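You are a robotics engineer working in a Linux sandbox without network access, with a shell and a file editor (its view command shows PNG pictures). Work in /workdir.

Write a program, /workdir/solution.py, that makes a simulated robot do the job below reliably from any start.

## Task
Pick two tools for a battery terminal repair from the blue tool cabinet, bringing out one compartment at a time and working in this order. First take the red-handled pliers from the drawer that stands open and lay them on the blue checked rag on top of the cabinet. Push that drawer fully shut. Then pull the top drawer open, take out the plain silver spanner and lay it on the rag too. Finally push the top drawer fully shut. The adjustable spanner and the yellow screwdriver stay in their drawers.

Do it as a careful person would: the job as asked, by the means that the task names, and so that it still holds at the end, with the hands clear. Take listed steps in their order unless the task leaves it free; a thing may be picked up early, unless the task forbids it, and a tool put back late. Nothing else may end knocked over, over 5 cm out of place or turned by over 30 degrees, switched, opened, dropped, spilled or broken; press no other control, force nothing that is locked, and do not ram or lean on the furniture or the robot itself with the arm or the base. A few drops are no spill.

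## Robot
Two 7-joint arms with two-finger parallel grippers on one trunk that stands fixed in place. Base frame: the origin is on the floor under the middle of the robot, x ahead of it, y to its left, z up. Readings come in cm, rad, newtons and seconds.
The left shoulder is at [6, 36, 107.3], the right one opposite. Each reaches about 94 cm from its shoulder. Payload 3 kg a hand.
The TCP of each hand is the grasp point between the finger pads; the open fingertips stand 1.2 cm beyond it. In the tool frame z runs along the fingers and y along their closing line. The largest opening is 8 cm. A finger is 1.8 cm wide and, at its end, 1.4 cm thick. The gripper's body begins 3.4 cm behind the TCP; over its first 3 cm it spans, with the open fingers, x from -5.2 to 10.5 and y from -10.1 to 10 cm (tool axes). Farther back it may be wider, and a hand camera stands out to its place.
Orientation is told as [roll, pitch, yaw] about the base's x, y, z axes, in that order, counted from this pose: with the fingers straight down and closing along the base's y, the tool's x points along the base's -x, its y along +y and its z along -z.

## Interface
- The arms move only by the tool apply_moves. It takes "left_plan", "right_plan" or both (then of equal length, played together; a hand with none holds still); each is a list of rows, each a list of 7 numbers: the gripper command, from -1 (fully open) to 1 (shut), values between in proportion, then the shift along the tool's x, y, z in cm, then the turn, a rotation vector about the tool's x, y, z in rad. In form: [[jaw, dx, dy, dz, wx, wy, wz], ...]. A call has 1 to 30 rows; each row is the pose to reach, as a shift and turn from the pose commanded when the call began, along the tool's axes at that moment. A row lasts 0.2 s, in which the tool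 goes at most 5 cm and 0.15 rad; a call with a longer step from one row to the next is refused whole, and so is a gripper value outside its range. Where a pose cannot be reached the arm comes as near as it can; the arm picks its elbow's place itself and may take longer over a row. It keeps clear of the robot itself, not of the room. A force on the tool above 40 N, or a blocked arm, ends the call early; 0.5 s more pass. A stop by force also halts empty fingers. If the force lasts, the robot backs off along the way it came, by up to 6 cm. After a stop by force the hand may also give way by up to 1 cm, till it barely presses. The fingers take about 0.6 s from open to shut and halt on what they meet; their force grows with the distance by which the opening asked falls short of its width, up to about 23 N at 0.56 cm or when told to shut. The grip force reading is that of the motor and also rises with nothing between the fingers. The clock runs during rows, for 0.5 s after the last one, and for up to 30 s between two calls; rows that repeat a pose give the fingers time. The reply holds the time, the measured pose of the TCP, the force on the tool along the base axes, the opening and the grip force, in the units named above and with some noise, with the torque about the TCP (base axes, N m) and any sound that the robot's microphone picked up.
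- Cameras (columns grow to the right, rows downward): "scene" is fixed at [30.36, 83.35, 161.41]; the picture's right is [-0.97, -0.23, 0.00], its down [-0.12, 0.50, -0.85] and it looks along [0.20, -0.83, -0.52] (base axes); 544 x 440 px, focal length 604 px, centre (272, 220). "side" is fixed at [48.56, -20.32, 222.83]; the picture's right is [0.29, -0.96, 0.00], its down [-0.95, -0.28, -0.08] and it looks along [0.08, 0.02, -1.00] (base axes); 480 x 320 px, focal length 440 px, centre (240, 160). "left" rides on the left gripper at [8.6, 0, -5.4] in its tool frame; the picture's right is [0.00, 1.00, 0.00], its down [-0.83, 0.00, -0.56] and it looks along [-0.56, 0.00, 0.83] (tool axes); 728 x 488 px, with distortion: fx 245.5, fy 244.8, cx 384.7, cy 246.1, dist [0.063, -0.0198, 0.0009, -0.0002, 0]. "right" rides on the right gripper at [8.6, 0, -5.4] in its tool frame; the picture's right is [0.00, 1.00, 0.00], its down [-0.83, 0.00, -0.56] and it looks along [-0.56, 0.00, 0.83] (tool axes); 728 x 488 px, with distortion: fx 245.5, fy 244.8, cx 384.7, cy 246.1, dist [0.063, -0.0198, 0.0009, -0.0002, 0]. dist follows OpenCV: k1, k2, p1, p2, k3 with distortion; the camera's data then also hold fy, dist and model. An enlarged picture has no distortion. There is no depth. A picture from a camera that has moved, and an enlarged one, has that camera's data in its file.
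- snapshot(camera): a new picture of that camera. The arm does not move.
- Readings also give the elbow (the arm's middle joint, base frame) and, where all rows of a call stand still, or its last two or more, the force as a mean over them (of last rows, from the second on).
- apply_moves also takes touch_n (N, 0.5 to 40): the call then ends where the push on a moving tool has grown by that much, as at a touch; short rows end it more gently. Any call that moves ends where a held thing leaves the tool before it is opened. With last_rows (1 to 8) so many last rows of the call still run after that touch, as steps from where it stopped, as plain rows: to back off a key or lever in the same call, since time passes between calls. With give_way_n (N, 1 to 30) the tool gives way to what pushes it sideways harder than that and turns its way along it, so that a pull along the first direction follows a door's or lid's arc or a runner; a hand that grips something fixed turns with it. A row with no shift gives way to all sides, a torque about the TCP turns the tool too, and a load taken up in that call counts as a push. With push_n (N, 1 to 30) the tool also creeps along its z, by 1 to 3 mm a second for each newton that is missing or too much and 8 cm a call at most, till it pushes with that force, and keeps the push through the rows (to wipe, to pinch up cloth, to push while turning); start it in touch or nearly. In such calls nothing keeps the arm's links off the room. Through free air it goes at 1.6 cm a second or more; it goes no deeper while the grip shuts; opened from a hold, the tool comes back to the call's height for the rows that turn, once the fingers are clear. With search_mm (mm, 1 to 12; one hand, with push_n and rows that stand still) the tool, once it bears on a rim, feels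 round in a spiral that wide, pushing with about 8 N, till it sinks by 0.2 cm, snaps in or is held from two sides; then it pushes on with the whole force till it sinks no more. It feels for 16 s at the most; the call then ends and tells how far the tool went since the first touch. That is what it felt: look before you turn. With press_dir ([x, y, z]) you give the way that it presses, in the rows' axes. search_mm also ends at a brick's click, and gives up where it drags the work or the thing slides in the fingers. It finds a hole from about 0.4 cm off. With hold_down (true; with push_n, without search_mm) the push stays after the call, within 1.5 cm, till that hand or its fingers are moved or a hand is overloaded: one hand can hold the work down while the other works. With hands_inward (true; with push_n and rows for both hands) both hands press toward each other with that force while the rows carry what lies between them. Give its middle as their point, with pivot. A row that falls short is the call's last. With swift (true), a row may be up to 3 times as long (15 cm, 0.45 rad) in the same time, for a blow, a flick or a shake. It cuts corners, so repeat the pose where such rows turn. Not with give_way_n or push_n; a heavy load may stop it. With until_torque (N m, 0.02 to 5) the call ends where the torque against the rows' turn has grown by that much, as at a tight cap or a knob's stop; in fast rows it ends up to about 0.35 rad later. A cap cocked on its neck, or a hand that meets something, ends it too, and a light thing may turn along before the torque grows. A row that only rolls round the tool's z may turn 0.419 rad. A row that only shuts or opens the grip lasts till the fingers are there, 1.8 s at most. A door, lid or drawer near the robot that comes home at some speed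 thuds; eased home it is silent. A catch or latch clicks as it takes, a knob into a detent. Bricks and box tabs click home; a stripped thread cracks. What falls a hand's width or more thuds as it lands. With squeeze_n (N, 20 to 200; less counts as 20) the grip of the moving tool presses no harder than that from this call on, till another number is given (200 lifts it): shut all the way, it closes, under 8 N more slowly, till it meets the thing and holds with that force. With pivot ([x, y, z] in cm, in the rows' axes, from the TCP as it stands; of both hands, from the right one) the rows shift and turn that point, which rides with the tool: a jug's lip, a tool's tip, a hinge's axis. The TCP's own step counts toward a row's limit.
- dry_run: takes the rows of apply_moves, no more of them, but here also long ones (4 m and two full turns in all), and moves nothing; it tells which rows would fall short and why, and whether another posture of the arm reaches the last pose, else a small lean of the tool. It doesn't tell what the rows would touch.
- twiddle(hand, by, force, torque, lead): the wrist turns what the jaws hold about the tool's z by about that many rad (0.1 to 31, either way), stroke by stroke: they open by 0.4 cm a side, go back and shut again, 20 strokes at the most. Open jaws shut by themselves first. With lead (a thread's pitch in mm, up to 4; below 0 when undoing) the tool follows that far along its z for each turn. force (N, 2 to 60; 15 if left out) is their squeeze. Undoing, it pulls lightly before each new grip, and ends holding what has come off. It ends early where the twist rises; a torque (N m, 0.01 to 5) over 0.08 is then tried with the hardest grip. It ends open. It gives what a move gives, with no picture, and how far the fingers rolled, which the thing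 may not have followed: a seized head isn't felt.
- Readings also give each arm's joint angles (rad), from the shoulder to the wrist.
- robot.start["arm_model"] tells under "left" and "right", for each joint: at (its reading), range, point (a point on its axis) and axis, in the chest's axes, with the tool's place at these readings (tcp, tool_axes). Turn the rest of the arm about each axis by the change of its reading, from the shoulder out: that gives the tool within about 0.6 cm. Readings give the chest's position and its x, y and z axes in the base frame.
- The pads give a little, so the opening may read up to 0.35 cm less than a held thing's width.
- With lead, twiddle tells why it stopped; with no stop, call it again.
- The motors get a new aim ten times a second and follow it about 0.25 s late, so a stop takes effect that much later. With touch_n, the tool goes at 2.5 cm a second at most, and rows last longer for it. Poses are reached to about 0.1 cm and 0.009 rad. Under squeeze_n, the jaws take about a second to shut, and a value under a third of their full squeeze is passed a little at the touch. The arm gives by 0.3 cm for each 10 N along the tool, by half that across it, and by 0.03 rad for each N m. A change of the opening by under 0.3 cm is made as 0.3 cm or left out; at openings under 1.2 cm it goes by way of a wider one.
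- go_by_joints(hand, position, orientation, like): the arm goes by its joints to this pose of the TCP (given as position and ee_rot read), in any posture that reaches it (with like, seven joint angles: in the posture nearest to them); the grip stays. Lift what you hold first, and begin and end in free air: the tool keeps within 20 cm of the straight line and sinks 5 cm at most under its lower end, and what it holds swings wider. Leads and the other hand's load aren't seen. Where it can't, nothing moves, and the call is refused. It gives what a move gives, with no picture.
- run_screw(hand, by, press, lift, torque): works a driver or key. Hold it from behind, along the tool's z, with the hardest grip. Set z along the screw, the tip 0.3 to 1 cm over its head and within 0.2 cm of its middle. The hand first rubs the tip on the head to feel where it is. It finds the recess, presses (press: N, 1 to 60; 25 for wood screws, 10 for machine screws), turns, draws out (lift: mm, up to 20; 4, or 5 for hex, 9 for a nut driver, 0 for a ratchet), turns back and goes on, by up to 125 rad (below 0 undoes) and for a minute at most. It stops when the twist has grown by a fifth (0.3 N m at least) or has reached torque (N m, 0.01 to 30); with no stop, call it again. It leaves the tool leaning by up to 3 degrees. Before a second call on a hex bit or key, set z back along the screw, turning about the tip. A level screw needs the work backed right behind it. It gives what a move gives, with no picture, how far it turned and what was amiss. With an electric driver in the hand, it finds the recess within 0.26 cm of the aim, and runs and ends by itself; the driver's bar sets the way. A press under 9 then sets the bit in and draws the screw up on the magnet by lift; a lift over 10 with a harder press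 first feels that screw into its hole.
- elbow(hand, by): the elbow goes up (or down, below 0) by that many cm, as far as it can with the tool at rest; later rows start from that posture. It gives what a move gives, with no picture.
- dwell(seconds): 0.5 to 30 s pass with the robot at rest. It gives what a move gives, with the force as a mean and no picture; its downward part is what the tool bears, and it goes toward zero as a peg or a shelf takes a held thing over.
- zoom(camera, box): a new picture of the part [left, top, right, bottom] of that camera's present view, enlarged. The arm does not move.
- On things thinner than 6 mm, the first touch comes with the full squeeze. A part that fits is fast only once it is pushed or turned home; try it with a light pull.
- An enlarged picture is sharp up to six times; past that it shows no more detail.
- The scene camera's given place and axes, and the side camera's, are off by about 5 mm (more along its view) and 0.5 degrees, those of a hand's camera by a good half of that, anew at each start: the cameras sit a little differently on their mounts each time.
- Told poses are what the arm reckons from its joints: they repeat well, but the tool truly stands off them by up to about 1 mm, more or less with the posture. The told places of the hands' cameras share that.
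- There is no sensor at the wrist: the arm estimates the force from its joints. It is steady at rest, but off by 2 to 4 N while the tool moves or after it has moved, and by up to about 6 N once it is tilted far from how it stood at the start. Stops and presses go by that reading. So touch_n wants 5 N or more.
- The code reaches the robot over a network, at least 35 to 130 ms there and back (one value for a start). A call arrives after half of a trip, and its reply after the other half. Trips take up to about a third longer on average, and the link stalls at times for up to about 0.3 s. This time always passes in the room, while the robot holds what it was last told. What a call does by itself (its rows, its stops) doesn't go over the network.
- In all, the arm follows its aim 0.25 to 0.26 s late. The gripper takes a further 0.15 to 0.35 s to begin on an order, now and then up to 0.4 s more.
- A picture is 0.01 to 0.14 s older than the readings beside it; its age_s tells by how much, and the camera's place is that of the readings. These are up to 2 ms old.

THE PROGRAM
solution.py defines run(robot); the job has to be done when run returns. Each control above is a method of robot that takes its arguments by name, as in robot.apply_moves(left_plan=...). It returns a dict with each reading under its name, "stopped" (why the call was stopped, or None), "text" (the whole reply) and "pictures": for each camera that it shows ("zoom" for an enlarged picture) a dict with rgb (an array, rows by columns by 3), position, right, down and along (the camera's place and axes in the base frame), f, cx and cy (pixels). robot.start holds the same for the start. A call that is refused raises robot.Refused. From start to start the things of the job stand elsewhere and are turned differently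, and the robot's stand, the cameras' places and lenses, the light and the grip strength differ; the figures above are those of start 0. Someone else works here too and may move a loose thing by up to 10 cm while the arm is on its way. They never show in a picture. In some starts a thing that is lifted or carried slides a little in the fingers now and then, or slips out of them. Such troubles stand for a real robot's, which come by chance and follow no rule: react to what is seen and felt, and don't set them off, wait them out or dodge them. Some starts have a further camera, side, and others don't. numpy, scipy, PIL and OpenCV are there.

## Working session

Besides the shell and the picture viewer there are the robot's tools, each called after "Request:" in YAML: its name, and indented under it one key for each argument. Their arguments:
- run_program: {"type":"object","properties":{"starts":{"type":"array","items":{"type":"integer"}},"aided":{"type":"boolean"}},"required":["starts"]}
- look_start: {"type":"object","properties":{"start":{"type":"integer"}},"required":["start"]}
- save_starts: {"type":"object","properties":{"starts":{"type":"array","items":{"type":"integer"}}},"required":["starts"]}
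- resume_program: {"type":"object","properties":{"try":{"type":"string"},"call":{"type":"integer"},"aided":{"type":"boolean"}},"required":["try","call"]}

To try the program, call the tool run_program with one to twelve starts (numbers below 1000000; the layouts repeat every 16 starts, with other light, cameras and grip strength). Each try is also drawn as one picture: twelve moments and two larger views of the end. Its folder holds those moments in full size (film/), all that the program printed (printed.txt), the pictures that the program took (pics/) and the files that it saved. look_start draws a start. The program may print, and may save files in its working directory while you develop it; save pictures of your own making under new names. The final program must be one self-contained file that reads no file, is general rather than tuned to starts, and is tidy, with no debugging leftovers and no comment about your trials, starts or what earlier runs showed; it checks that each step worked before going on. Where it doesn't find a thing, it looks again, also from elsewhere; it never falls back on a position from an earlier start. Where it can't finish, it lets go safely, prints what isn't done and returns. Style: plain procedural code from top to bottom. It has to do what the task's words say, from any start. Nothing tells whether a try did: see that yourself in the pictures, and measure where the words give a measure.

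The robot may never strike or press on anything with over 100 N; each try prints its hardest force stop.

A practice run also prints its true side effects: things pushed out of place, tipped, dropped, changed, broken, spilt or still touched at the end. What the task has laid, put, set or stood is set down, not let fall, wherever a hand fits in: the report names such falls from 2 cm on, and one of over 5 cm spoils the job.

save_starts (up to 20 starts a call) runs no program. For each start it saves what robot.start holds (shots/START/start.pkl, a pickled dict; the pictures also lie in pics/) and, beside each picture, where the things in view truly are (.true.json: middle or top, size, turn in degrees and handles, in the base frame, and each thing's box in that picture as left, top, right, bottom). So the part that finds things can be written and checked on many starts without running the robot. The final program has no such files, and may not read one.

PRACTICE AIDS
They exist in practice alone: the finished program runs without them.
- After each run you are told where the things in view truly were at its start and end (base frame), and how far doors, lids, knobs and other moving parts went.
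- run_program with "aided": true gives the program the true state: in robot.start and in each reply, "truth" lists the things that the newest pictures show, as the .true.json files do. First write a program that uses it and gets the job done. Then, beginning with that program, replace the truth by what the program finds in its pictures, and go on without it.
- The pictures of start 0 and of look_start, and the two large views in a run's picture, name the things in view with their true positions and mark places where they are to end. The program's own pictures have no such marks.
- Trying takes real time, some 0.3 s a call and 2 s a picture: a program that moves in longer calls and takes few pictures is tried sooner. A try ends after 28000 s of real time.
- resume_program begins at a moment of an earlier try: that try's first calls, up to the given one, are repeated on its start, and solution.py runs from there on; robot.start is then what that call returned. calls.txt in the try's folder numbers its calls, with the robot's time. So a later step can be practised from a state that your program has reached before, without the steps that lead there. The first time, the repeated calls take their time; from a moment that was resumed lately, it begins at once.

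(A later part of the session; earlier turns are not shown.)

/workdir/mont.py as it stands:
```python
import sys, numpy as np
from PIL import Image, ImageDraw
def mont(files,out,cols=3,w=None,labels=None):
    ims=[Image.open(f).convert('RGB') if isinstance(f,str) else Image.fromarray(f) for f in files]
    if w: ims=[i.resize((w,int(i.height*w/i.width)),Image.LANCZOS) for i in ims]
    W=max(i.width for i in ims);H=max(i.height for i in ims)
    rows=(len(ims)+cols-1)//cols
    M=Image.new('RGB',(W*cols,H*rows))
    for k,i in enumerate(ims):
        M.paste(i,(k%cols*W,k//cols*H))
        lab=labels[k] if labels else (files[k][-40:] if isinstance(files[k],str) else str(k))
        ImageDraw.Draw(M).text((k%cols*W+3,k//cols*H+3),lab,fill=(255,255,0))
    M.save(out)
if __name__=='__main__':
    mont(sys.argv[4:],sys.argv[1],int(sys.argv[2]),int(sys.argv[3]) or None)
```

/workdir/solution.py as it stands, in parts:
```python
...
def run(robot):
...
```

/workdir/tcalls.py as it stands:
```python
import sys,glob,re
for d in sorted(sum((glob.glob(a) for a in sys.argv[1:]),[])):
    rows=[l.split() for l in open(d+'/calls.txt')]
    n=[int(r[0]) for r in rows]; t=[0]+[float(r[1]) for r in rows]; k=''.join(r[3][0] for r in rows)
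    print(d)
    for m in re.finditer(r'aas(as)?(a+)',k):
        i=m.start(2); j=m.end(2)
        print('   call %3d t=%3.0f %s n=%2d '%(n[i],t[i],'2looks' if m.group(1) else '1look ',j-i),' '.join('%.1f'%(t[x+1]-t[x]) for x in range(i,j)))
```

Request:
run_program:
  starts: [3200,3201,3202,3203,3204,3205,3206,3207]
  aided: false

```text
start 3200: the program ran to its end; ended at 281 s after 116 calls; force stops 0; side effects: none; picture: runs/023_start3200/film.png
truly, at the start (base frame, cm): pliers middle [52.6, -6.2, 73.7], turned 158.0 degrees; blue checked rag middle [84.2, -22.2, 96.3], its own corners [[71.1, -10.5, 96.3], [72.3, -34.4, 96.3], [96.4, -33.4, 96.3], [95.3, -9.5, 96.3]], 100% lying open; second tool cabinet drawer middle [45.2, -18.0, 75.5], slid to 30.0 (shut 0.0, open 37.5); top tool cabinet drawer middle [75.2, -18.0, 86.3], slid to 0.0 (shut 0.0, open 37.5)
truly, at the end (base frame, cm): pliers middle [84.6, -25.0, 97.1], turned -177.0 degrees; blue checked rag middle [84.2, -22.2, 96.3], its own corners [[71.1, -10.5, 96.3], [72.3, -34.4, 96.3], [96.4, -33.4, 96.3], [95.3, -9.5, 96.3]], 100% lying open; second tool cabinet drawer middle [75.2, -18.0, 75.5], slid to -0.0 (shut 0.0, open 37.5); top tool cabinet drawer middle [75.2, -18.0, 86.3], slid to -0.0 (shut 0.0, open 37.5); spanner middle [81.3, -16.8, 96.8], turned -176.0 degrees
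truly, parts that move: second tool cabinet drawer slides from 0 (shut) to 375 (open) mm: 300 at the start, -0 to 300 on the way, -0 at the end; top tool cabinet drawer slides from 0 (shut) to 375 (open) mm: 0 at the start, 0 to 372.1 on the way, -0 at the end; third tool cabinet drawer slides from 0 (shut) to 375 (open) mm: 0 at the start, 0 to 0 on the way, 0 at the end; fourth tool cabinet drawer slides from 0 (shut) to 375 (open) mm: 0 at the start, 0 to 0 on the way, 0 at the end; digital scale tare button slides from 0 (shut) to 2 (open) mm: -0 at the start, -0 to -0 on the way, -0 at the end
Done: the pliers and the spanner lie on the rag and both drawers are shut.

start 3201: the program ran to its end; ended at 262 s after 107 calls; force stops 0; side effects: none; picture: runs/023_start3201/film.png
truly, at the start (base frame, cm): pliers middle [64.4, 1.8, 73.7], turned -135.0 degrees; blue checked rag middle [94.2, -17.2, 96.3], its own corners [[81.1, -5.5, 96.3], [82.3, -29.4, 96.3], [106.5, -28.4, 96.3], [105.3, -4.5, 96.3]], 100% lying open; second tool cabinet drawer middle [55.3, -13.0, 75.5], slid to 30.0 (shut 0.0, open 37.5); top tool cabinet drawer middle [85.3, -13.0, 86.3], slid to 0.0 (shut 0.0, open 37.5)
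truly, at the end (base frame, cm): pliers middle [92.0, -23.2, 97.1], turned -177.0 degrees; blue checked rag middle [94.2, -17.2, 96.3], its own corners [[81.1, -5.5, 96.3], [82.3, -29.4, 96.3], [106.4, -28.4, 96.3], [105.3, -4.5, 96.3]], 100% lying open; second tool cabinet drawer middle [85.3, -13.0, 75.5], slid to -0.0 (shut 0.0, open 37.5); top tool cabinet drawer middle [85.3, -13.0, 86.3], slid to -0.0 (shut 0.0, open 37.5); spanner middle [91.6, -15.5, 96.8], turned -177.0 degrees
truly, parts that move: second tool cabinet drawer slides from 0 (shut) to 375 (open) mm: 300 at the start, -0 to 300 on the way, -0 at the end; top tool cabinet drawer slides from 0 (shut) to 375 (open) mm: 0 at the start, 0 to 371 on the way, -0 at the end; third tool cabinet drawer slides from 0 (shut) to 375 (open) mm: 0 at the start, 0 to 0 on the way, 0 at the end; fourth tool cabinet drawer slides from 0 (shut) to 375 (open) mm: 0 at the start, 0 to 0 on the way, 0 at the end; digital scale tare button slides from 0 (shut) to 2 (open) mm: -0 at the start, -0 to -0 on the way, -0 at the end
Done: the pliers and the spanner lie on the rag and both drawers are shut.

start 3202: the program ran to its end; ended at 266 s after 107 calls; force stops 0; side effects: none; picture: runs/023_start3202/film.png
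truly, at the start (base frame, cm): pliers middle [46.1, 15.0, 73.7], turned 136.0 degrees; blue checked rag middle [84.2, -12.2, 96.3], its own corners [[71.1, -0.5, 96.3], [72.3, -24.4, 96.3], [96.5, -23.4, 96.3], [95.3, 0.5, 96.3]], 100% lying open; second tool cabinet drawer middle [45.3, -8.0, 75.5], slid to 30.0 (shut 0.0, open 37.5); top tool cabinet drawer middle [75.3, -8.0, 86.3], slid to 0.0 (shut 0.0, open 37.5)
truly, at the end (base frame, cm): pliers middle [84.5, -18.1, 97.1], turned 2.0 degrees; blue checked rag middle [84.2, -12.2, 96.3], its own corners [[71.1, -0.5, 96.3], [72.3, -24.4, 96.3], [96.4, -23.4, 96.3], [95.3, 0.5, 96.3]], 100% lying open; second tool cabinet drawer middle [75.3, -8.0, 75.5], slid to -0.0 (shut 0.0, open 37.5); top tool cabinet drawer middle [75.3, -8.0, 86.3], slid to -0.0 (shut 0.0, open 37.5); spanner middle [84.5, -8.0, 96.8], turned 3.0 degrees
truly, parts that move: second tool cabinet drawer slides from 0 (shut) to 375 (open) mm: 300 at the start, -0 to 300 on the way, -0 at the end; top tool cabinet drawer slides from 0 (shut) to 375 (open) mm: 0 at the start, 0 to 370.3 on the way, -0 at the end; third tool cabinet drawer slides from 0 (shut) to 375 (open) mm: 0 at the start, 0 to 0 on the way, 0 at the end; digital scale tare button slides from 0 (shut) to 2 (open) mm: -0 at the start, -0 to -0 on the way, -0 at the end; fourth tool cabinet drawer slides from 0 (shut) to 375 (open) mm: 0 at the start, 0 to 0 on the way, 0 at the end
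Done: the pliers and the spanner lie on the rag and both drawers are shut.

start 3203: the program ran to its end; ended at 257 s after 103 calls; force stops 0; side effects: none; picture: runs/023_start3203/film.png
truly, at the start (base frame, cm): pliers middle [64.6, -2.4, 73.7], turned -29.0 degrees; blue checked rag middle [94.2, -12.2, 96.3], its own corners [[81.1, -0.5, 96.3], [82.3, -24.4, 96.3], [106.4, -23.4, 96.3], [105.3, 0.5, 96.3]], 100% lying open; second tool cabinet drawer middle [55.3, -8.0, 75.5], slid to 30.0 (shut 0.0, open 37.5); top tool cabinet drawer middle [85.3, -8.0, 86.3], slid to 0.0 (shut 0.0, open 37.5); adjustable spanner middle [61.1, -21.9, 73.7], turned -88.0 degrees
truly, at the end (base frame, cm): pliers middle [95.1, -18.0, 97.1], turned 3.0 degrees; blue checked rag middle [94.2, -12.2, 96.3], its own corners [[81.1, -0.5, 96.3], [82.3, -24.4, 96.3], [106.4, -23.4, 96.3], [105.3, 0.5, 96.3]], 100% lying open; second tool cabinet drawer middle [85.3, -8.0, 75.5], slid to -0.0 (shut 0.0, open 37.5); top tool cabinet drawer middle [85.3, -8.0, 86.3], slid to -0.0 (shut 0.0, open 37.5); spanner middle [91.1, -8.2, 96.8], turned -175.0 degrees
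truly, parts that move: second tool cabinet drawer slides from 0 (shut) to 375 (open) mm: 300 at the start, 0 to 300 on the way, -0 at the end; top tool cabinet drawer slides from 0 (shut) to 375 (open) mm: 0 at the start, 0 to 372.1 on the way, -0 at the end; third tool cabinet drawer slides from 0 (shut) to 375 (open) mm: 0 at the start, 0 to 0 on the way, 0 at the end; fourth tool cabinet drawer slides from 0 (shut) to 375 (open) mm: 0 at the start, 0 to 0 on the way, 0 at the end; digital scale tare button slides from 0 (shut) to 2 (open) mm: -0 at the start, -0 to -0 on the way, -0 at the end
Done: the pliers and the spanner lie on the rag and both drawers are shut.

start 3204: the program ran to its end; ended at 481 s after 193 calls; force stops 0; side effects: none; picture: runs/023_start3204/film.png
truly, at the start (base frame, cm): pliers middle [50.3, -3.8, 73.7], turned -65.0 degrees; blue checked rag middle [94.2, -12.2, 96.3], its own corners [[81.1, -0.5, 96.3], [82.3, -24.4, 96.3], [106.5, -23.4, 96.3], [105.3, 0.5, 96.3]], 100% lying open; second tool cabinet drawer middle [55.3, -8.0, 75.5], slid to 30.0 (shut 0.0, open 37.5); top tool cabinet drawer middle [85.3, -8.0, 86.3], slid to 0.0 (shut 0.0, open 37.5)
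truly, at the end (base frame, cm): pliers middle [92.9, -21.0, 97.2], turned 4.0 degrees; blue checked rag middle [94.2, -12.2, 96.3], its own corners [[81.1, -0.5, 96.3], [82.3, -24.4, 96.3], [106.4, -23.4, 96.3], [105.3, 0.5, 96.3]], 100% lying open; second tool cabinet drawer middle [85.3, -8.0, 75.5], slid to -0.0 (shut 0.0, open 37.5); top tool cabinet drawer middle [85.3, -8.0, 86.3], slid to -0.0 (shut 0.0, open 37.5); spanner middle [92.4, -7.8, 96.8], turned 4.0 degrees
truly, parts that move: second tool cabinet drawer slides from 0 (shut) to 375 (open) mm: 300 at the start, -0 to 370.8 on the way, -0 at the end; top tool cabinet drawer slides from 0 (shut) to 375 (open) mm: 0 at the start, 0 to 371.6 on the way, -0 at the end; third tool cabinet drawer slides from 0 (shut) to 375 (open) mm: 0 at the start, 0 to 0 on the way, 0 at the end; digital scale tare button slides from 0 (shut) to 2 (open) mm: -0 at the start, -0 to -0 on the way, -0 at the end; fourth tool cabinet drawer slides from 0 (shut) to 375 (open) mm: 0 at the start, 0 to 0 on the way, 0 at the end
Done: the pliers and the spanner lie on the rag and both drawers are shut.

start 3205: the program ran to its end; ended at 280 s after 115 calls; force stops 0; side effects: none; picture: runs/023_start3205/film.png
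truly, at the start (base frame, cm): pliers middle [67.5, -5.6, 73.7], turned -73.0 degrees; blue checked rag middle [94.2, -17.2, 96.3], its own corners [[81.1, -5.5, 96.3], [82.3, -29.4, 96.3], [106.5, -28.4, 96.3], [105.3, -4.5, 96.3]], 100% lying open; second tool cabinet drawer middle [55.3, -13.0, 75.5], slid to 30.0 (shut 0.0, open 37.5); top tool cabinet drawer middle [85.3, -13.0, 86.3], slid to 0.0 (shut 0.0, open 37.5)
truly, at the end (base frame, cm): pliers middle [94.6, -22.5, 97.1], turned 2.0 degrees; blue checked rag middle [94.2, -17.2, 96.3], its own corners [[81.1, -5.5, 96.3], [82.3, -29.4, 96.3], [106.5, -28.4, 96.3], [105.3, -4.5, 96.3]], 100% lying open; second tool cabinet drawer middle [85.3, -13.0, 75.5], slid to -0.0 (shut 0.0, open 37.5); top tool cabinet drawer middle [85.3, -13.0, 86.3], slid to -0.0 (shut 0.0, open 37.5); spanner middle [92.3, -13.3, 96.8], turned 4.0 degrees
truly, parts that move: second tool cabinet drawer slides from 0 (shut) to 375 (open) mm: 300 at the start, -0 to 369.8 on the way, -0 at the end; top tool cabinet drawer slides from 0 (shut) to 375 (open) mm: 0 at the start, 0 to 369.4 on the way, -0 at the end; third tool cabinet drawer slides from 0 (shut) to 375 (open) mm: 0 at the start, 0 to 0 on the way, 0 at the end; fourth tool cabinet drawer slides from 0 (shut) to 375 (open) mm: 0 at the start, 0 to 0 on the way, 0 at the end; digital scale tare button slides from 0 (shut) to 2 (open) mm: -0 at the start, -0 to -0 on the way, -0 at the end
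Done: the pliers and the spanner lie on the rag and both drawers are shut.

start 3206: the program ran to its end; ended at 294 s after 122 calls; force stops 0; side effects: none; picture: runs/023_start3206/film.png
truly, at the start (base frame, cm): pliers middle [52.8, 4.8, 73.7], turned 42.0 degrees; blue checked rag middle [89.2, -17.2, 96.3], its own corners [[76.1, -5.5, 96.3], [77.3, -29.4, 96.3], [101.5, -28.4, 96.3], [100.3, -4.5, 96.3]], 100% lying open; second tool cabinet drawer middle [50.3, -13.0, 75.5], slid to 30.0 (shut 0.0, open 37.5); top tool cabinet drawer middle [80.3, -13.0, 86.3], slid to 0.0 (shut 0.0, open 37.5)
truly, at the end (base frame, cm): pliers middle [89.5, -23.2, 97.1], turned 3.0 degrees; blue checked rag middle [89.1, -17.2, 96.3], its own corners [[76.1, -5.5, 96.3], [77.3, -29.4, 96.3], [101.4, -28.4, 96.3], [100.3, -4.5, 96.3]], 100% lying open; second tool cabinet drawer middle [80.3, -13.0, 75.5], slid to -0.0 (shut 0.0, open 37.5); top tool cabinet drawer middle [80.3, -13.0, 86.3], slid to -0.0 (shut 0.0, open 37.5); spanner middle [89.2, -13.3, 96.8], turned -176.0 degrees
truly, parts that move: second tool cabinet drawer slides from 0 (shut) to 375 (open) mm: 300 at the start, -0 to 300 on the way, -0 at the end; top tool cabinet drawer slides from 0 (shut) to 375 (open) mm: 0 at the start, 0 to 371.6 on the way, -0 at the end; third tool cabinet drawer slides from 0 (shut) to 375 (open) mm: 0 at the start, 0 to 0 on the way, 0 at the end; digital scale tare button slides from 0 (shut) to 2 (open) mm: -0 at the start, -0 to -0 on the way, -0 at the end; fourth tool cabinet drawer slides from 0 (shut) to 375 (open) mm: 0 at the start, 0 to 0 on the way, 0 at the end
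Done: the pliers and the spanner lie on the rag and both drawers are shut.

start 3207: the program ran to its end; ended at 337 s after 139 calls; force stops 0; side effects: none; picture: runs/023_start3207/film.png
truly, at the start (base frame, cm): pliers middle [69.7, 3.1, 73.7], turned -48.0 degrees; blue checked rag middle [94.2, -12.2, 96.3], its own corners [[81.1, -0.5, 96.3], [82.3, -24.4, 96.3], [106.4, -23.4, 96.3], [105.3, 0.5, 96.3]], 100% lying open; second tool cabinet drawer middle [55.3, -8.0, 75.5], slid to 30.0 (shut 0.0, open 37.5); top tool cabinet drawer middle [85.3, -8.0, 86.3], slid to 0.0 (shut 0.0, open 37.5); adjustable spanner middle [61.1, -21.9, 73.7], turned -88.0 degrees
truly, at the end (base frame, cm): pliers middle [94.8, -17.9, 97.1], turned 3.0 degrees; blue checked rag middle [94.2, -12.2, 96.3], its own corners [[81.1, -0.5, 96.3], [82.3, -24.4, 96.3], [106.4, -23.4, 96.3], [105.3, 0.5, 96.3]], 100% lying open; second tool cabinet drawer middle [85.3, -8.0, 75.5], slid to -0.0 (shut 0.0, open 37.5); top tool cabinet drawer middle [85.3, -8.0, 86.3], slid to -0.0 (shut 0.0, open 37.5); spanner middle [91.6, -8.3, 96.8], turned -175.0 degrees
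truly, parts that move: second tool cabinet drawer slides from 0 (shut) to 375 (open) mm: 300 at the start, -0 to 369.5 on the way, -0 at the end; top tool cabinet drawer slides from 0 (shut) to 375 (open) mm: 0 at the start, 0 to 371.2 on the way, -0 at the end; digital scale tare button slides from 0 (shut) to 2 (open) mm: -0 at the start, -0 to -0 on the way, -0 at the end; third tool cabinet drawer slides from 0 (shut) to 375 (open) mm: 0 at the start, 0 to 0 on the way, 0 at the end; fourth tool cabinet drawer slides from 0 (shut) to 375 (open) mm: 0 at the start, 0 to 0 on the way, 0 at the end
Done: the pliers and the spanner lie on the rag and both drawers are shut.
```

Request:
run_program:
  starts: [3208,3209,3210,3211,3212,3213,3214,3215]
  aided: false

```text
start 3208: the program ran to its end; ended at 259 s after 105 calls; force stops 0; side effects: none; picture: runs/024_start3208/film.png
truly, at the start (base frame, cm): pliers middle [52.1, 5.8, 73.7], turned -16.0 degrees; blue checked rag middle [84.2, -12.2, 96.3], its own corners [[71.1, -0.5, 96.3], [72.3, -24.4, 96.3], [96.4, -23.4, 96.3], [95.3, 0.5, 96.3]], 100% lying open; second tool cabinet drawer middle [45.3, -8.0, 75.5], slid to 30.0 (shut 0.0, open 37.5); top tool cabinet drawer middle [75.3, -8.0, 86.3], slid to 0.0 (shut 0.0, open 37.5)
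truly, at the end (base frame, cm): pliers middle [85.0, -17.9, 97.1], turned 3.0 degrees; blue checked rag middle [84.2, -12.2, 96.3], its own corners [[71.1, -0.5, 96.3], [72.3, -24.4, 96.3], [96.4, -23.4, 96.3], [95.3, 0.5, 96.3]], 100% lying open; second tool cabinet drawer middle [75.3, -8.0, 75.5], slid to -0.0 (shut 0.0, open 37.5); top tool cabinet drawer middle [75.3, -8.0, 86.3], slid to -0.0 (shut 0.0, open 37.5); spanner middle [84.2, -8.2, 96.8], turned -176.0 degrees
truly, parts that move: second tool cabinet drawer slides from 0 (shut) to 375 (open) mm: 300 at the start, -0 to 300 on the way, -0 at the end; top tool cabinet drawer slides from 0 (shut) to 375 (open) mm: 0 at the start, 0 to 371.5 on the way, -0 at the end; third tool cabinet drawer slides from 0 (shut) to 375 (open) mm: 0 at the start, 0 to 0 on the way, 0 at the end; fourth tool cabinet drawer slides from 0 (shut) to 375 (open) mm: 0 at the start, 0 to 0 on the way, 0 at the end; digital scale tare button slides from 0 (shut) to 2 (open) mm: -0 at the start, -0 to -0 on the way, -0 at the end
Done: the pliers and the spanner lie on the rag and both drawers are shut.

start 3209: the program ran to its end; ended at 455 s after 175 calls; force stops 0; side effects: none; picture: runs/024_start3209/film.png
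truly, at the start (base frame, cm): pliers middle [41.3, 5.5, 73.7], turned 123.0 degrees; blue checked rag middle [84.2, -12.2, 96.3], its own corners [[71.1, -0.5, 96.3], [72.3, -24.4, 96.3], [96.5, -23.4, 96.3], [95.3, 0.5, 96.3]], 100% lying open; second tool cabinet drawer middle [45.3, -8.0, 75.5], slid to 30.0 (shut 0.0, open 37.5); top tool cabinet drawer middle [75.3, -8.0, 86.3], slid to 0.0 (shut 0.0, open 37.5)
truly, at the end (base frame, cm): pliers middle [84.8, -18.3, 97.1], turned 3.0 degrees; blue checked rag middle [84.2, -12.2, 96.3], its own corners [[71.1, -0.5, 96.3], [72.3, -24.4, 96.3], [96.4, -23.4, 96.3], [95.3, 0.5, 96.3]], 100% lying open; second tool cabinet drawer middle [75.3, -8.0, 75.5], slid to -0.0 (shut 0.0, open 37.5); top tool cabinet drawer middle [75.3, -8.0, 86.3], slid to -0.0 (shut 0.0, open 37.5); spanner middle [84.7, -7.8, 96.8], turned 3.0 degrees
truly, parts that move: second tool cabinet drawer slides from 0 (shut) to 375 (open) mm: 300 at the start, -0 to 371.3 on the way, -0 at the end; top tool cabinet drawer slides from 0 (shut) to 375 (open) mm: 0 at the start, 0 to 370.1 on the way, -0 at the end; third tool cabinet drawer slides from 0 (shut) to 375 (open) mm: 0 at the start, 0 to 0 on the way, 0 at the end; fourth tool cabinet drawer slides from 0 (shut) to 375 (open) mm: 0 at the start, 0 to 0 on the way, 0 at the end; digital scale tare button slides from 0 (shut) to 2 (open) mm: -0 at the start, -0 to -0 on the way, -0 at the end
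Done: the pliers and the spanner lie on the rag and both drawers are shut.

start 3210: the program ran to its end; ended at 257 s after 105 calls; force stops 0; side effects: none; picture: runs/024_start3210/film.png
truly, at the start (base frame, cm): pliers middle [57.7, 9.0, 73.7], turned 116.0 degrees; blue checked rag middle [94.2, -12.2, 96.3], its own corners [[81.1, -0.5, 96.3], [82.3, -24.4, 96.3], [106.5, -23.4, 96.3], [105.3, 0.5, 96.3]], 100% lying open; second tool cabinet drawer middle [55.3, -8.0, 75.5], slid to 30.0 (shut 0.0, open 37.5); top tool cabinet drawer middle [85.3, -8.0, 86.3], slid to 0.0 (shut 0.0, open 37.5)
truly, at the end (base frame, cm): pliers middle [92.0, -14.9, 97.1], turned -177.0 degrees; blue checked rag middle [94.2, -12.2, 96.3], its own corners [[81.1, -0.5, 96.3], [82.4, -24.4, 96.3], [106.5, -23.3, 96.3], [105.3, 0.5, 96.3]], 100% lying open; second tool cabinet drawer middle [85.3, -8.0, 75.5], slid to -0.0 (shut 0.0, open 37.5); top tool cabinet drawer middle [85.3, -8.0, 86.3], slid to -0.0 (shut 0.0, open 37.5); spanner middle [91.7, -7.2, 96.8], turned -176.0 degrees
truly, parts that move: second tool cabinet drawer slides from 0 (shut) to 375 (open) mm: 300 at the start, -0 to 300 on the way, -0 at the end; top tool cabinet drawer slides from 0 (shut) to 375 (open) mm: 0 at the start, 0 to 371.3 on the way, -0 at the end; digital scale tare button slides from 0 (shut) to 2 (open) mm: -0 at the start, -0 to -0 on the way, -0 at the end; third tool cabinet drawer slides from 0 (shut) to 375 (open) mm: 0 at the start, 0 to 0 on the way, 0 at the end; fourth tool cabinet drawer slides from 0 (shut) to 375 (open) mm: 0 at the start, 0 to 0 on the way, 0 at the end
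Done: the pliers and the spanner lie on the rag and both drawers are shut.

start 3211: the program ran to its end; ended at 370 s after 143 calls; force stops 0; side effects: none; picture: runs/024_start3211/film.png
truly, at the start (base frame, cm): pliers middle [53.2, 8.1, 73.7], turned 150.0 degrees; blue checked rag middle [84.2, -12.2, 96.3], its own corners [[71.1, -0.5, 96.3], [72.3, -24.4, 96.3], [96.5, -23.4, 96.3], [95.3, 0.5, 96.3]], 100% lying open; second tool cabinet drawer middle [45.3, -8.0, 75.5], slid to 30.0 (shut 0.0, open 37.5); top tool cabinet drawer middle [75.3, -8.0, 86.3], slid to 0.0 (shut 0.0, open 37.5)
truly, at the end (base frame, cm): pliers middle [84.2, -16.4, 97.1], turned -177.0 degrees; blue checked rag middle [84.2, -12.2, 96.3], its own corners [[71.1, -0.5, 96.3], [72.3, -24.4, 96.3], [96.4, -23.4, 96.3], [95.3, 0.4, 96.3]], 100% lying open; second tool cabinet drawer middle [75.3, -8.0, 75.5], slid to -0.0 (shut 0.0, open 37.5); top tool cabinet drawer middle [75.3, -8.0, 86.3], slid to -0.0 (shut 0.0, open 37.5); spanner middle [81.4, -8.5, 96.8], turned -177.0 degrees
truly, parts that move: second tool cabinet drawer slides from 0 (shut) to 375 (open) mm: 300 at the start, -0 to 300 on the way, -0 at the end; top tool cabinet drawer slides from 0 (shut) to 375 (open) mm: 0 at the start, 0 to 369.8 on the way, -0 at the end; third tool cabinet drawer slides from 0 (shut) to 375 (open) mm: 0 at the start, 0 to 0 on the way, 0 at the end; fourth tool cabinet drawer slides from 0 (shut) to 375 (open) mm: 0 at the start, 0 to 0 on the way, 0 at the end; digital scale tare button slides from 0 (shut) to 2 (open) mm: -0 at the start, -0 to -0 on the way, -0 at the end
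Done: the pliers and the spanner lie on the rag and both drawers are shut.

start 3212: the program ran to its end; ended at 470 s after 172 calls; force stops 0; side effects: none; picture: runs/024_start3212/film.png
truly, at the start (base frame, cm): pliers middle [56.7, -3.5, 73.7], turned 15.0 degrees; blue checked rag middle [84.2, -12.2, 96.3], its own corners [[71.1, -0.5, 96.3], [72.3, -24.4, 96.3], [96.5, -23.4, 96.3], [95.3, 0.5, 96.3]], 100% lying open; second tool cabinet drawer middle [45.3, -8.0, 75.5], slid to 30.0 (shut 0.0, open 37.5); top tool cabinet drawer middle [75.3, -8.0, 86.3], slid to 0.0 (shut 0.0, open 37.5)
truly, at the end (base frame, cm): pliers middle [84.4, -18.0, 97.1], turned 5.0 degrees; blue checked rag middle [84.2, -12.2, 96.3], its own corners [[71.1, -0.5, 96.3], [72.3, -24.4, 96.3], [96.4, -23.4, 96.3], [95.2, 0.5, 96.3]], 100% lying open; second tool cabinet drawer middle [75.3, -8.0, 75.5], slid to -0.0 (shut 0.0, open 37.5); top tool cabinet drawer middle [75.3, -8.0, 86.3], slid to -0.0 (shut 0.0, open 37.5); spanner middle [83.6, -8.6, 96.8], turned -176.0 degrees
truly, parts that move: second tool cabinet drawer slides from 0 (shut) to 375 (open) mm: 300 at the start, -0 to 370.4 on the way, -0 at the end; top tool cabinet drawer slides from 0 (shut) to 375 (open) mm: 0 at the start, 0 to 370.8 on the way, -0 at the end; digital scale tare button slides from 0 (shut) to 2 (open) mm: -0 at the start, -0 to -0 on the way, -0 at the end; third tool cabinet drawer slides from 0 (shut) to 375 (open) mm: 0 at the start, 0 to 0 on the way, 0 at the end
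Done: the pliers and the spanner lie on the rag and both drawers are shut.

start 3213: the program ran to its end; ended at 296 s after 120 calls; force stops 0; side effects: none; picture: runs/024_start3213/film.png
truly, at the start (base frame, cm): pliers middle [71.8, 13.1, 73.7], turned 36.0 degrees; blue checked rag middle [94.2, -12.2, 96.3], its own corners [[81.1, -0.5, 96.3], [82.3, -24.4, 96.3], [106.5, -23.4, 96.3], [105.3, 0.5, 96.3]], 100% lying open; second tool cabinet drawer middle [55.3, -8.0, 75.5], slid to 30.0 (shut 0.0, open 37.5); top tool cabinet drawer middle [85.3, -8.0, 86.3], slid to 0.0 (shut 0.0, open 37.5)
truly, at the end (base frame, cm): pliers middle [95.0, -17.9, 97.1], turned 2.0 degrees; blue checked rag middle [94.2, -12.2, 96.3], its own corners [[81.1, -0.5, 96.3], [82.3, -24.4, 96.3], [106.4, -23.4, 96.3], [105.3, 0.5, 96.3]], 100% lying open; second tool cabinet drawer middle [85.3, -8.0, 75.5], slid to -0.0 (shut 0.0, open 37.5); top tool cabinet drawer middle [85.3, -8.0, 86.3], slid to -0.0 (shut 0.0, open 37.5); spanner middle [92.2, -5.4, 96.8], turned 4.0 degrees
truly, parts that move: second tool cabinet drawer slides from 0 (shut) to 375 (open) mm: 300 at the start, -0 to 368.6 on the way, -0 at the end; top tool cabinet drawer slides from 0 (shut) to 375 (open) mm: 0 at the start, 0 to 370.5 on the way, -0 at the end; third tool cabinet drawer slides from 0 (shut) to 375 (open) mm: 0 at the start, 0 to 0 on the way, 0 at the end; digital scale tare button slides from 0 (shut) to 2 (open) mm: -0 at the start, -0 to -0 on the way, -0 at the end; fourth tool cabinet drawer slides from 0 (shut) to 375 (open) mm: 0 at the start, 0 to 0 on the way, 0 at the end
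Done: the pliers and the spanner lie on the rag and both drawers are shut.

start 3214: the program ran to its end; ended at 404 s after 153 calls; force stops 0; side effects: none; picture: runs/024_start3214/film.png
truly, at the start (base frame, cm): pliers middle [44.6, 36.1, 73.7], turned 104.0 degrees; blue checked rag middle [82.3, 58.0, 96.3], its own corners [[64.8, 57.0, 96.3], [82.5, 41.0, 96.3], [98.9, 58.8, 96.3], [81.2, 74.8, 96.3]], 100% lying open; second tool cabinet drawer middle [51.8, 33.4, 75.5], slid to 30.0 (shut 0.0, open 37.5); top tool cabinet drawer middle [73.0, 54.6, 86.3], slid to 0.0 (shut 0.0, open 37.5)
truly, at the end (base frame, cm): pliers middle [79.6, 60.4, 97.1], turned 47.0 degrees; blue checked rag middle [82.3, 58.1, 96.3], its own corners [[64.9, 57.1, 96.3], [82.5, 41.0, 96.3], [98.9, 58.8, 96.3], [81.3, 74.9, 96.3]], 100% lying open; second tool cabinet drawer middle [73.0, 54.6, 75.5], slid to -0.0 (shut 0.0, open 37.5); top tool cabinet drawer middle [73.0, 54.6, 86.3], slid to -0.0 (shut 0.0, open 37.5); spanner middle [85.5, 55.2, 96.8], turned -131.0 degrees
truly, parts that move: second tool cabinet drawer slides from 0 (shut) to 375 (open) mm: 300 at the start, -0 to 362.7 on the way, -0 at the end; top tool cabinet drawer slides from 0 (shut) to 375 (open) mm: 0 at the start, 0 to 371 on the way, -0 at the end; third tool cabinet drawer slides from 0 (shut) to 375 (open) mm: 0 at the start, 0 to 0 on the way, 0 at the end; fourth tool cabinet drawer slides from 0 (shut) to 375 (open) mm: 0 at the start, 0 to 0 on the way, 0 at the end
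Done: the pliers and the spanner lie on the rag and both drawers are shut.

start 3215: the program ran to its end; ended at 440 s after 181 calls; force stops 0; side effects: none; picture: runs/024_start3215/film.png
truly, at the start (base frame, cm): pliers middle [58.6, 11.7, 73.7], turned -30.0 degrees; blue checked rag middle [84.2, -12.2, 96.3], its own corners [[71.1, -0.5, 96.3], [72.3, -24.4, 96.3], [96.5, -23.4, 96.3], [95.3, 0.5, 96.3]], 100% lying open; second tool cabinet drawer middle [45.3, -8.0, 75.5], slid to 30.0 (shut 0.0, open 37.5); top tool cabinet drawer middle [75.3, -8.0, 86.3], slid to 0.0 (shut 0.0, open 37.5); adjustable spanner middle [51.1, -21.9, 73.7], turned -88.0 degrees
truly, at the end (base frame, cm): pliers middle [83.7, -17.7, 97.1], turned 3.0 degrees; blue checked rag middle [84.2, -12.2, 96.3], its own corners [[71.1, -0.5, 96.3], [72.3, -24.4, 96.3], [96.4, -23.4, 96.3], [95.3, 0.5, 96.3]], 100% lying open; second tool cabinet drawer middle [75.3, -8.0, 75.5], slid to -0.0 (shut 0.0, open 37.5); top tool cabinet drawer middle [75.3, -8.0, 86.3], slid to -0.0 (shut 0.0, open 37.5); spanner middle [82.0, -7.5, 96.8], turned -176.0 degrees
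truly, parts that move: second tool cabinet drawer slides from 0 (shut) to 375 (open) mm: 300 at the start, -0 to 375 on the way, -0 at the end; top tool cabinet drawer slides from 0 (shut) to 375 (open) mm: 0 at the start, 0 to 370.3 on the way, -0 at the end; third tool cabinet drawer slides from 0 (shut) to 375 (open) mm: 0 at the start, 0 to 0 on the way, 0 at the end; digital scale tare button slides from 0 (shut) to 2 (open) mm: -0 at the start, -0 to -0 on the way, -0 at the end; fourth tool cabinet drawer slides from 0 (shut) to 375 (open) mm: 0 at the start, 0 to 0 on the way, 0 at the end
Done: the pliers and the spanner lie on the rag and both drawers are shut.
```

```bash
cd /workdir && python3 tcalls.py 'runs/021_*' 'runs/023_*' 'runs/024_*'
```

```text
runs/021_start217
   call  23 t= 58 2looks n= 9  4.9 3.0 0.7 2.2 0.9 3.2 2.2 1.3 11.6
   call  45 t=119 2looks n= 1  13.7
   call  59 t=163 2looks n=13  5.0 2.7 0.8 2.4 1.7 1.2 2.9 4.4 5.4 4.8 0.8 2.1 2.8
   call 120 t=307 2looks n= 9  3.9 2.4 0.8 2.6 0.9 3.2 2.7 1.4 7.0
   call 140 t=353 2looks n=13  3.7 2.6 0.8 2.4 1.5 1.2 2.0 5.1 5.0 5.0 0.7 2.0 3.0
runs/021_start48001
   call  15 t= 36 2looks n=13  4.9 2.5 0.8 2.1 1.6 1.6 2.9 2.4 5.0 4.9 0.8 2.2 2.9
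   call  72 t=171 2looks n=13  3.9 2.5 0.8 2.5 1.8 1.2 1.9 3.6 5.2 4.6 0.8 2.2 2.9
runs/023_start3200
   call  13 t= 33 2looks n=13  5.3 2.7 0.8 2.2 1.8 1.4 3.0 1.8 5.0 5.0 0.8 2.2 2.8
   call  78 t=190 2looks n=13  4.0 2.9 0.8 2.6 1.6 1.1 2.0 2.2 4.2 5.0 0.8 2.2 3.0
runs/023_start3201
   call  15 t= 38 2looks n=13  5.1 3.1 0.7 2.2 1.7 1.6 2.9 2.4 5.0 4.8 0.7 2.1 3.0
   call  73 t=177 2looks n=13  3.9 2.5 0.7 2.4 1.7 1.2 2.0 3.6 5.5 5.1 0.7 2.2 2.9
runs/023_start3202
   call  13 t= 33 2looks n=13  5.2 2.5 0.8 2.2 1.6 1.2 3.0 5.6 5.6 4.8 0.8 2.0 2.8
   call  73 t=181 2looks n=13  4.0 2.4 0.8 2.4 1.6 1.2 2.0 3.1 4.6 5.1 0.8 2.2 3.0
runs/023_start3203
   call  13 t= 33 2looks n=13  5.1 2.8 0.9 2.2 1.8 1.6 3.3 2.0 4.8 5.1 0.9 2.2 2.8
   call  69 t=174 2looks n=13  3.9 2.9 0.9 2.4 1.6 1.3 2.0 2.3 3.8 4.9 0.9 2.2 2.8
runs/023_start3204
   call  22 t= 54 2looks n= 9  5.0 2.9 0.8 2.4 0.9 3.4 2.8 1.3 11.5
   call  42 t=114 2looks n= 9  5.1 2.6 0.8 2.3 1.8 1.2 1.4 1.7 7.6
   call  63 t=168 2looks n=13  5.1 3.0 0.7 2.2 1.8 1.1 3.0 2.4 5.7 5.0 0.8 2.1 3.0
   call 118 t=304 2looks n= 8  3.9 2.5 0.8 0.9 4.8 1.8 1.3 7.2
   call 139 t=353 2looks n=10  3.9 2.8 0.8 2.3 1.8 1.4 1.9 2.8 1.7 2.2
   call 160 t=397 2looks n=13  3.8 2.6 0.7 2.4 1.6 1.1 2.0 4.6 4.5 5.3 0.8 2.1 2.8
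runs/023_start3205
   call  22 t= 56 2looks n=13  4.9 3.2 0.7 2.3 1.8 1.1 3.1 3.6 4.7 5.0 0.8 6.5 2.7
   call  82 t=201 2looks n=13  4.0 2.8 0.8 2.5 1.8 1.3 1.9 1.0 3.9 4.9 0.7 2.2 2.7
runs/023_start3206
   call  11 t= 30 2looks n=13  5.0 3.1 0.7 2.4 1.7 1.2 2.9 2.2 5.8 5.1 0.7 2.5 3.0
   call  70 t=169 2looks n= 8  3.9 2.4 0.7 1.0 2.1 1.8 1.3 7.1
   call  88 t=210 2looks n=13  3.9 2.7 0.7 2.2 1.7 1.2 1.9 4.0 3.9 5.2 0.7 2.1 3.0
runs/023_start3207
   call  25 t= 62 2looks n=13  5.0 2.9 0.8 2.2 1.8 1.4 3.1 2.6 5.1 4.8 0.8 2.2 2.7
   call  86 t=206 2looks n= 8  4.0 2.5 0.8 1.0 4.8 1.8 1.3 7.1
   call 106 t=252 2looks n=13  3.9 3.0 0.8 2.4 1.8 1.2 1.9 4.0 4.6 5.1 0.8 2.1 2.8
runs/024_start3208
   call  13 t= 32 2looks n=13  5.2 2.8 0.8 2.4 1.8 1.3 3.0 1.5 5.2 4.8 0.8 2.1 2.8
   call  71 t=171 2looks n=13  4.0 2.5 0.7 2.6 1.6 1.1 2.0 5.8 5.1 5.1 0.8 2.1 3.0
runs/024_start3209
   call  25 t= 66 2looks n= 9  5.1 2.6 0.8 2.2 1.0 3.3 2.2 1.4 11.6
   call  47 t=128 2looks n= 1  13.9
   call  60 t=173 2looks n=13  5.1 2.8 0.8 2.2 1.8 1.3 3.0 3.6 5.3 4.8 0.9 2.2 2.8
   call 120 t=318 2looks n= 9  4.0 2.5 0.9 2.6 1.0 3.3 2.6 1.4 7.1
   call 140 t=365 2looks n=13  4.0 2.5 0.8 2.4 1.9 1.2 2.0 5.2 5.1 5.1 0.8 2.4 3.1
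runs/024_start3210
   call  12 t= 33 2looks n=13  5.1 2.6 0.8 2.3 1.6 1.2 3.2 3.1 5.2 4.8 0.8 2.1 2.8
   call  69 t=169 2looks n=13  4.0 2.7 0.8 2.4 1.6 1.1 2.0 3.8 4.5 4.9 0.7 2.2 2.8
runs/024_start3211
   call  12 t= 34 2looks n= 7  5.2 3.0 0.9 2.2 1.6 1.8 13.1
   call  30 t= 90 2looks n=13  5.1 3.1 0.9 2.4 1.8 1.4 3.1 2.2 5.2 5.0 0.8 2.0 3.1
   call  89 t=236 2looks n= 9  4.0 2.7 0.8 2.7 1.8 2.2 1.2 1.9 4.3
   call 109 t=282 2looks n=13  4.1 2.7 0.8 2.6 1.9 1.2 2.0 4.2 4.3 5.1 0.8 2.2 3.1
runs/024_start3212
   call  11 t= 29 2looks n= 1  15.5
   call  31 t= 95 2looks n= 1  15.0
   call  41 t=134 2looks n= 8  5.0 3.0 0.9 1.2 6.4 1.9 1.4 11.1
   call  59 t=192 2looks n=13  5.0 2.9 0.8 2.7 1.8 1.3 3.2 3.0 5.0 5.1 0.8 2.2 2.8
   call 118 t=337 2looks n= 8  3.9 2.2 0.8 1.0 3.7 1.8 1.4 7.5
   call 136 t=380 2looks n=13  4.0 2.6 0.8 2.4 1.8 1.3 2.0 4.0 4.4 5.1 0.9 2.2 2.8
runs/024_start3213
   call  27 t= 65 2looks n=13  5.1 3.2 0.8 2.4 1.8 1.7 3.2 2.2 5.7 5.1 0.9 2.2 2.8
   call  85 t=206 2looks n=13  4.0 2.7 0.8 2.4 1.8 1.3 2.0 3.2 5.3 4.9 0.9 2.2 2.9
runs/024_start3214
   call  23 t= 60 2looks n= 9  5.1 2.1 0.8 2.6 1.1 3.4 2.6 1.4 11.8
   call  42 t=117 2looks n= 8  4.9 2.4 0.8 2.5 1.6 1.3 1.8 11.0
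   call  62 t=175 2looks n=13  5.1 2.7 0.8 2.4 1.8 1.2 3.1 3.0 5.0 5.0 0.8 2.5 3.0
   call 116 t=311 2looks n=13  4.1 2.5 0.8 2.4 1.8 1.2 2.2 1.8 5.8 4.8 0.8 2.1 3.0
runs/024_start3215
   call  22 t= 57 2looks n= 9  5.0 2.6 0.8 2.4 1.0 4.0 2.2 1.4 11.7
   call  43 t=118 2looks n=13  5.1 2.9 0.8 2.5 1.6 1.2 3.0 2.0 5.4 5.1 0.8 2.2 3.0
   call 121 t=297 2looks n= 9  3.9 2.5 0.8 2.2 1.0 6.4 2.2 1.4 7.4
   call 141 t=345 2looks n=13  3.9 2.5 0.8 2.6 1.7 1.2 2.0 2.0 4.4 4.6 0.8 2.2 2.8
```

View /workdir/runs/023_start3204/film.png

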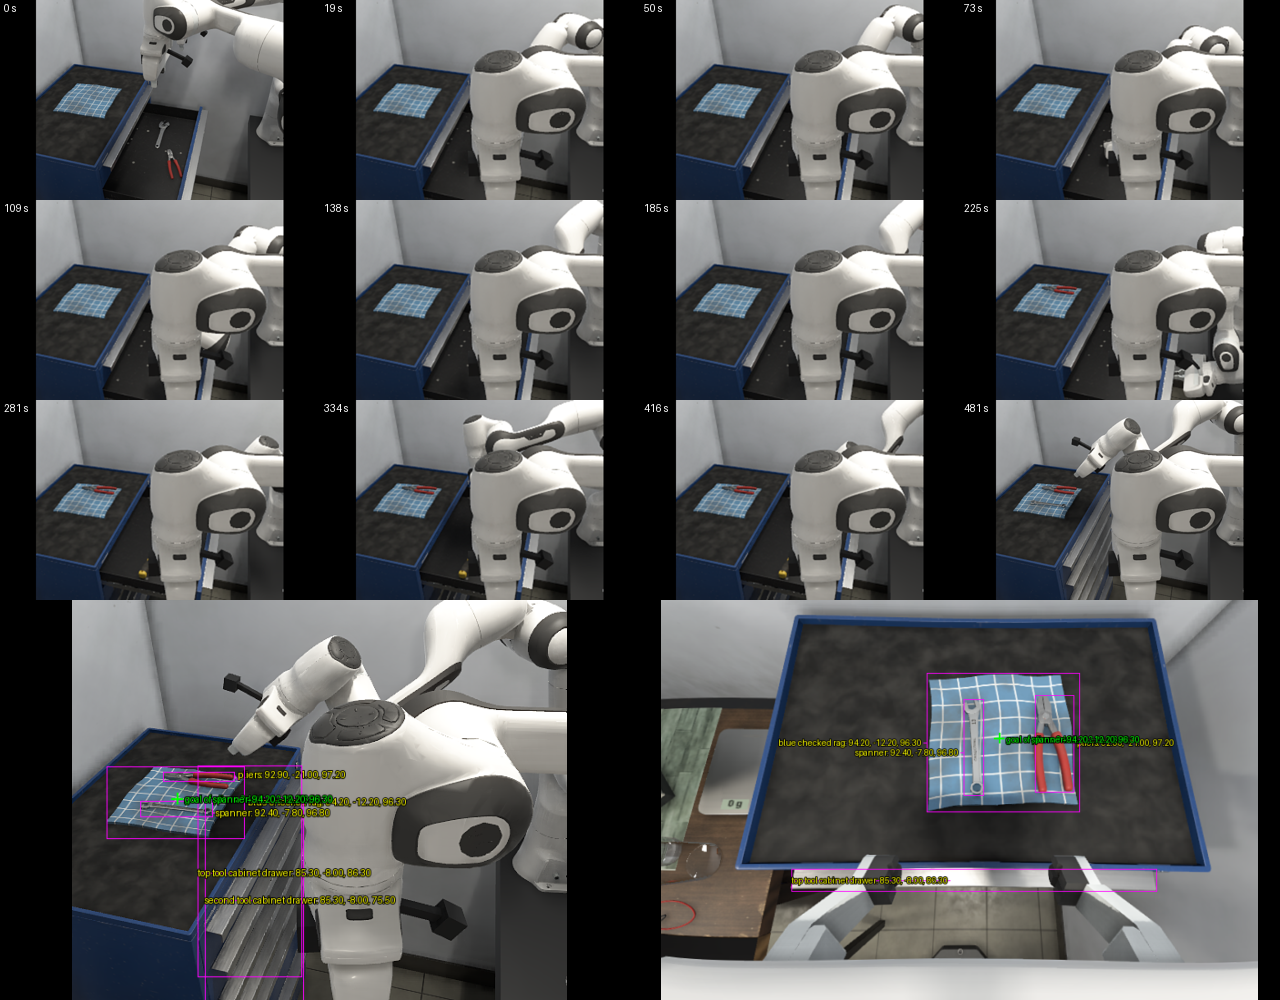

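```bash
cd /workdir && cmp solution.py final_v2.py && cmp solution.py runs/024_start3215/solution.py && echo "solution.py is the tried one" && python3 - <<'EOF'
import glob,subprocess
def hand_pics(d): return [p for p in sorted(glob.glob(d+'/pics/*.png')) if '/000_' not in p]
runs=sorted(glob.glob('runs/021_*')+glob.glob('runs/023_*')+glob.glob('runs/024_*'))
subprocess.run(['python3','mont.py','ends.png','5','300']+[hand_pics(d)[-1] for d in runs])
out=[]
for d,c in (('runs/023_start3204',42),('runs/023_start3204',139),('runs/024_start3211',12),('runs/024_start3211',89),('runs/024_start3214',42)):
    snaps=[int(l.split()[0]) for l in open(d+'/calls.txt') if 'snapshot' in l]
    out.append(hand_pics(d)[next(k for k,n in enumerate(snaps) if n>c)])
subprocess.run(['python3','mont.py','slips.png','3','420']+out)
EOF
```

```text
solution.py is the tried one
```

View /workdir/ends.png

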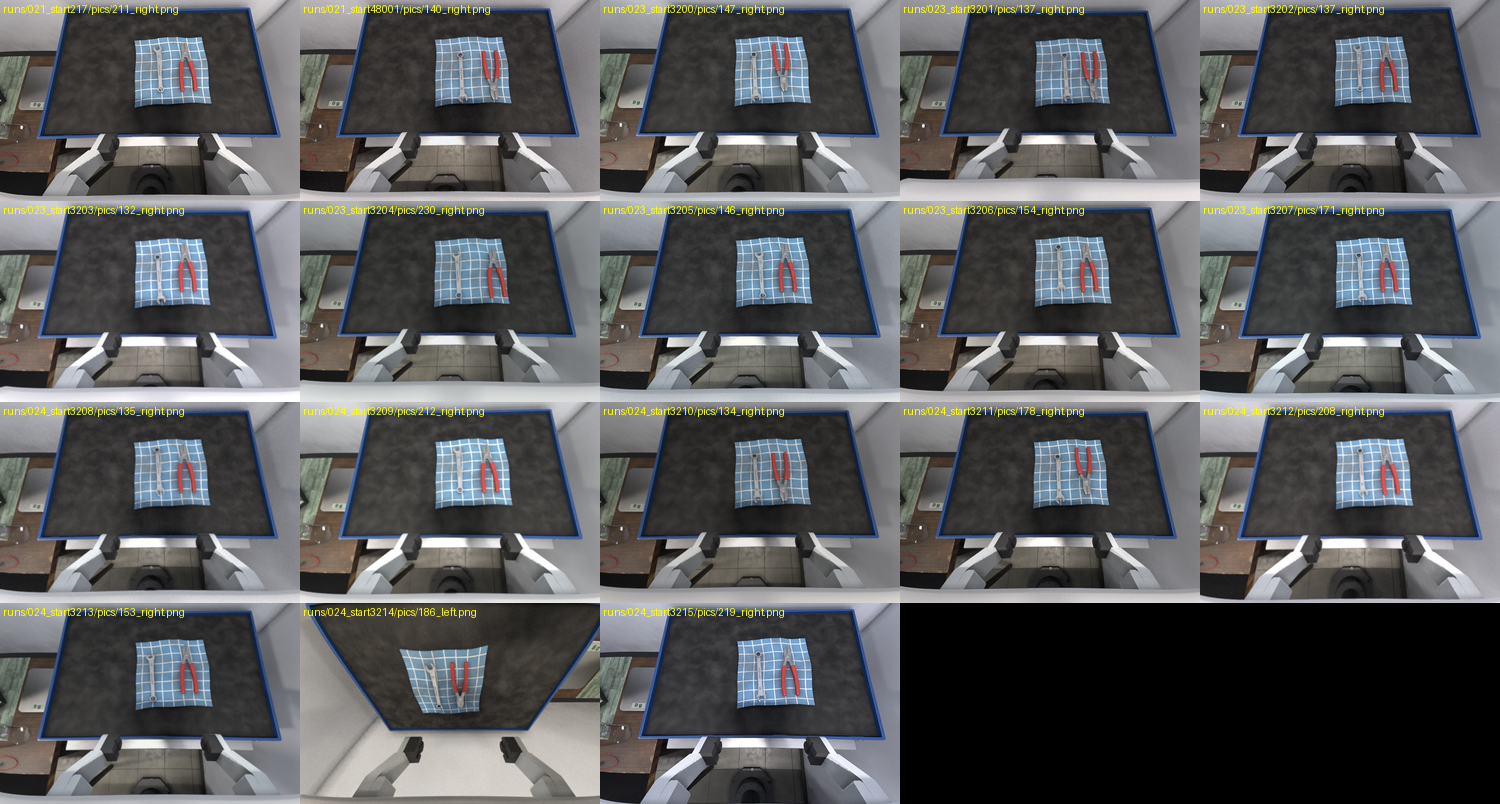

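View /workdir/slips.png

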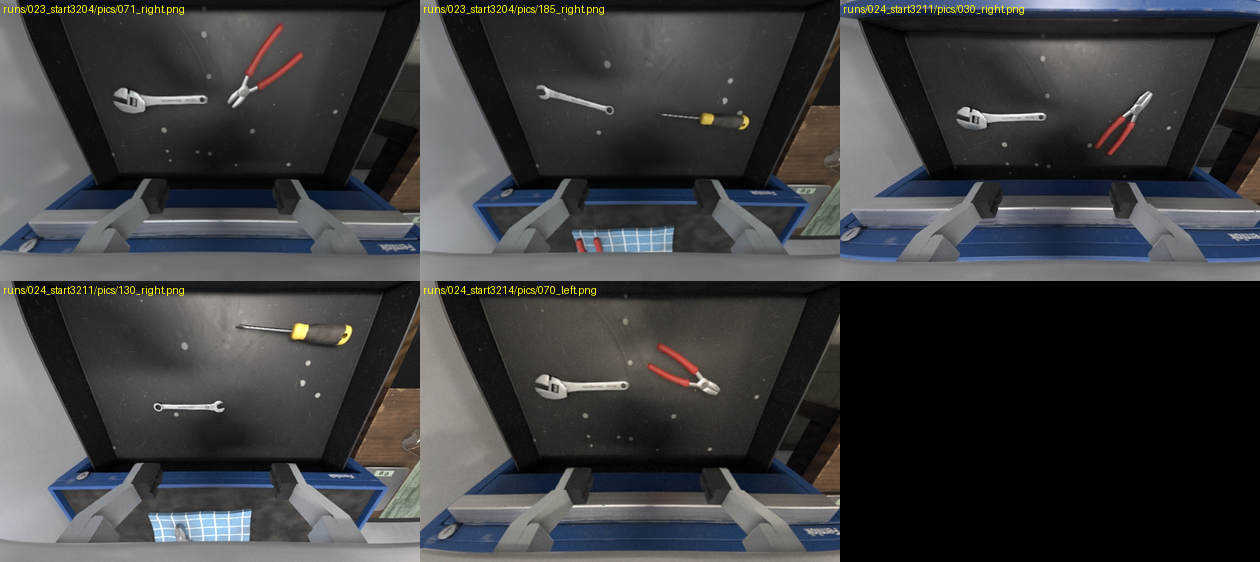

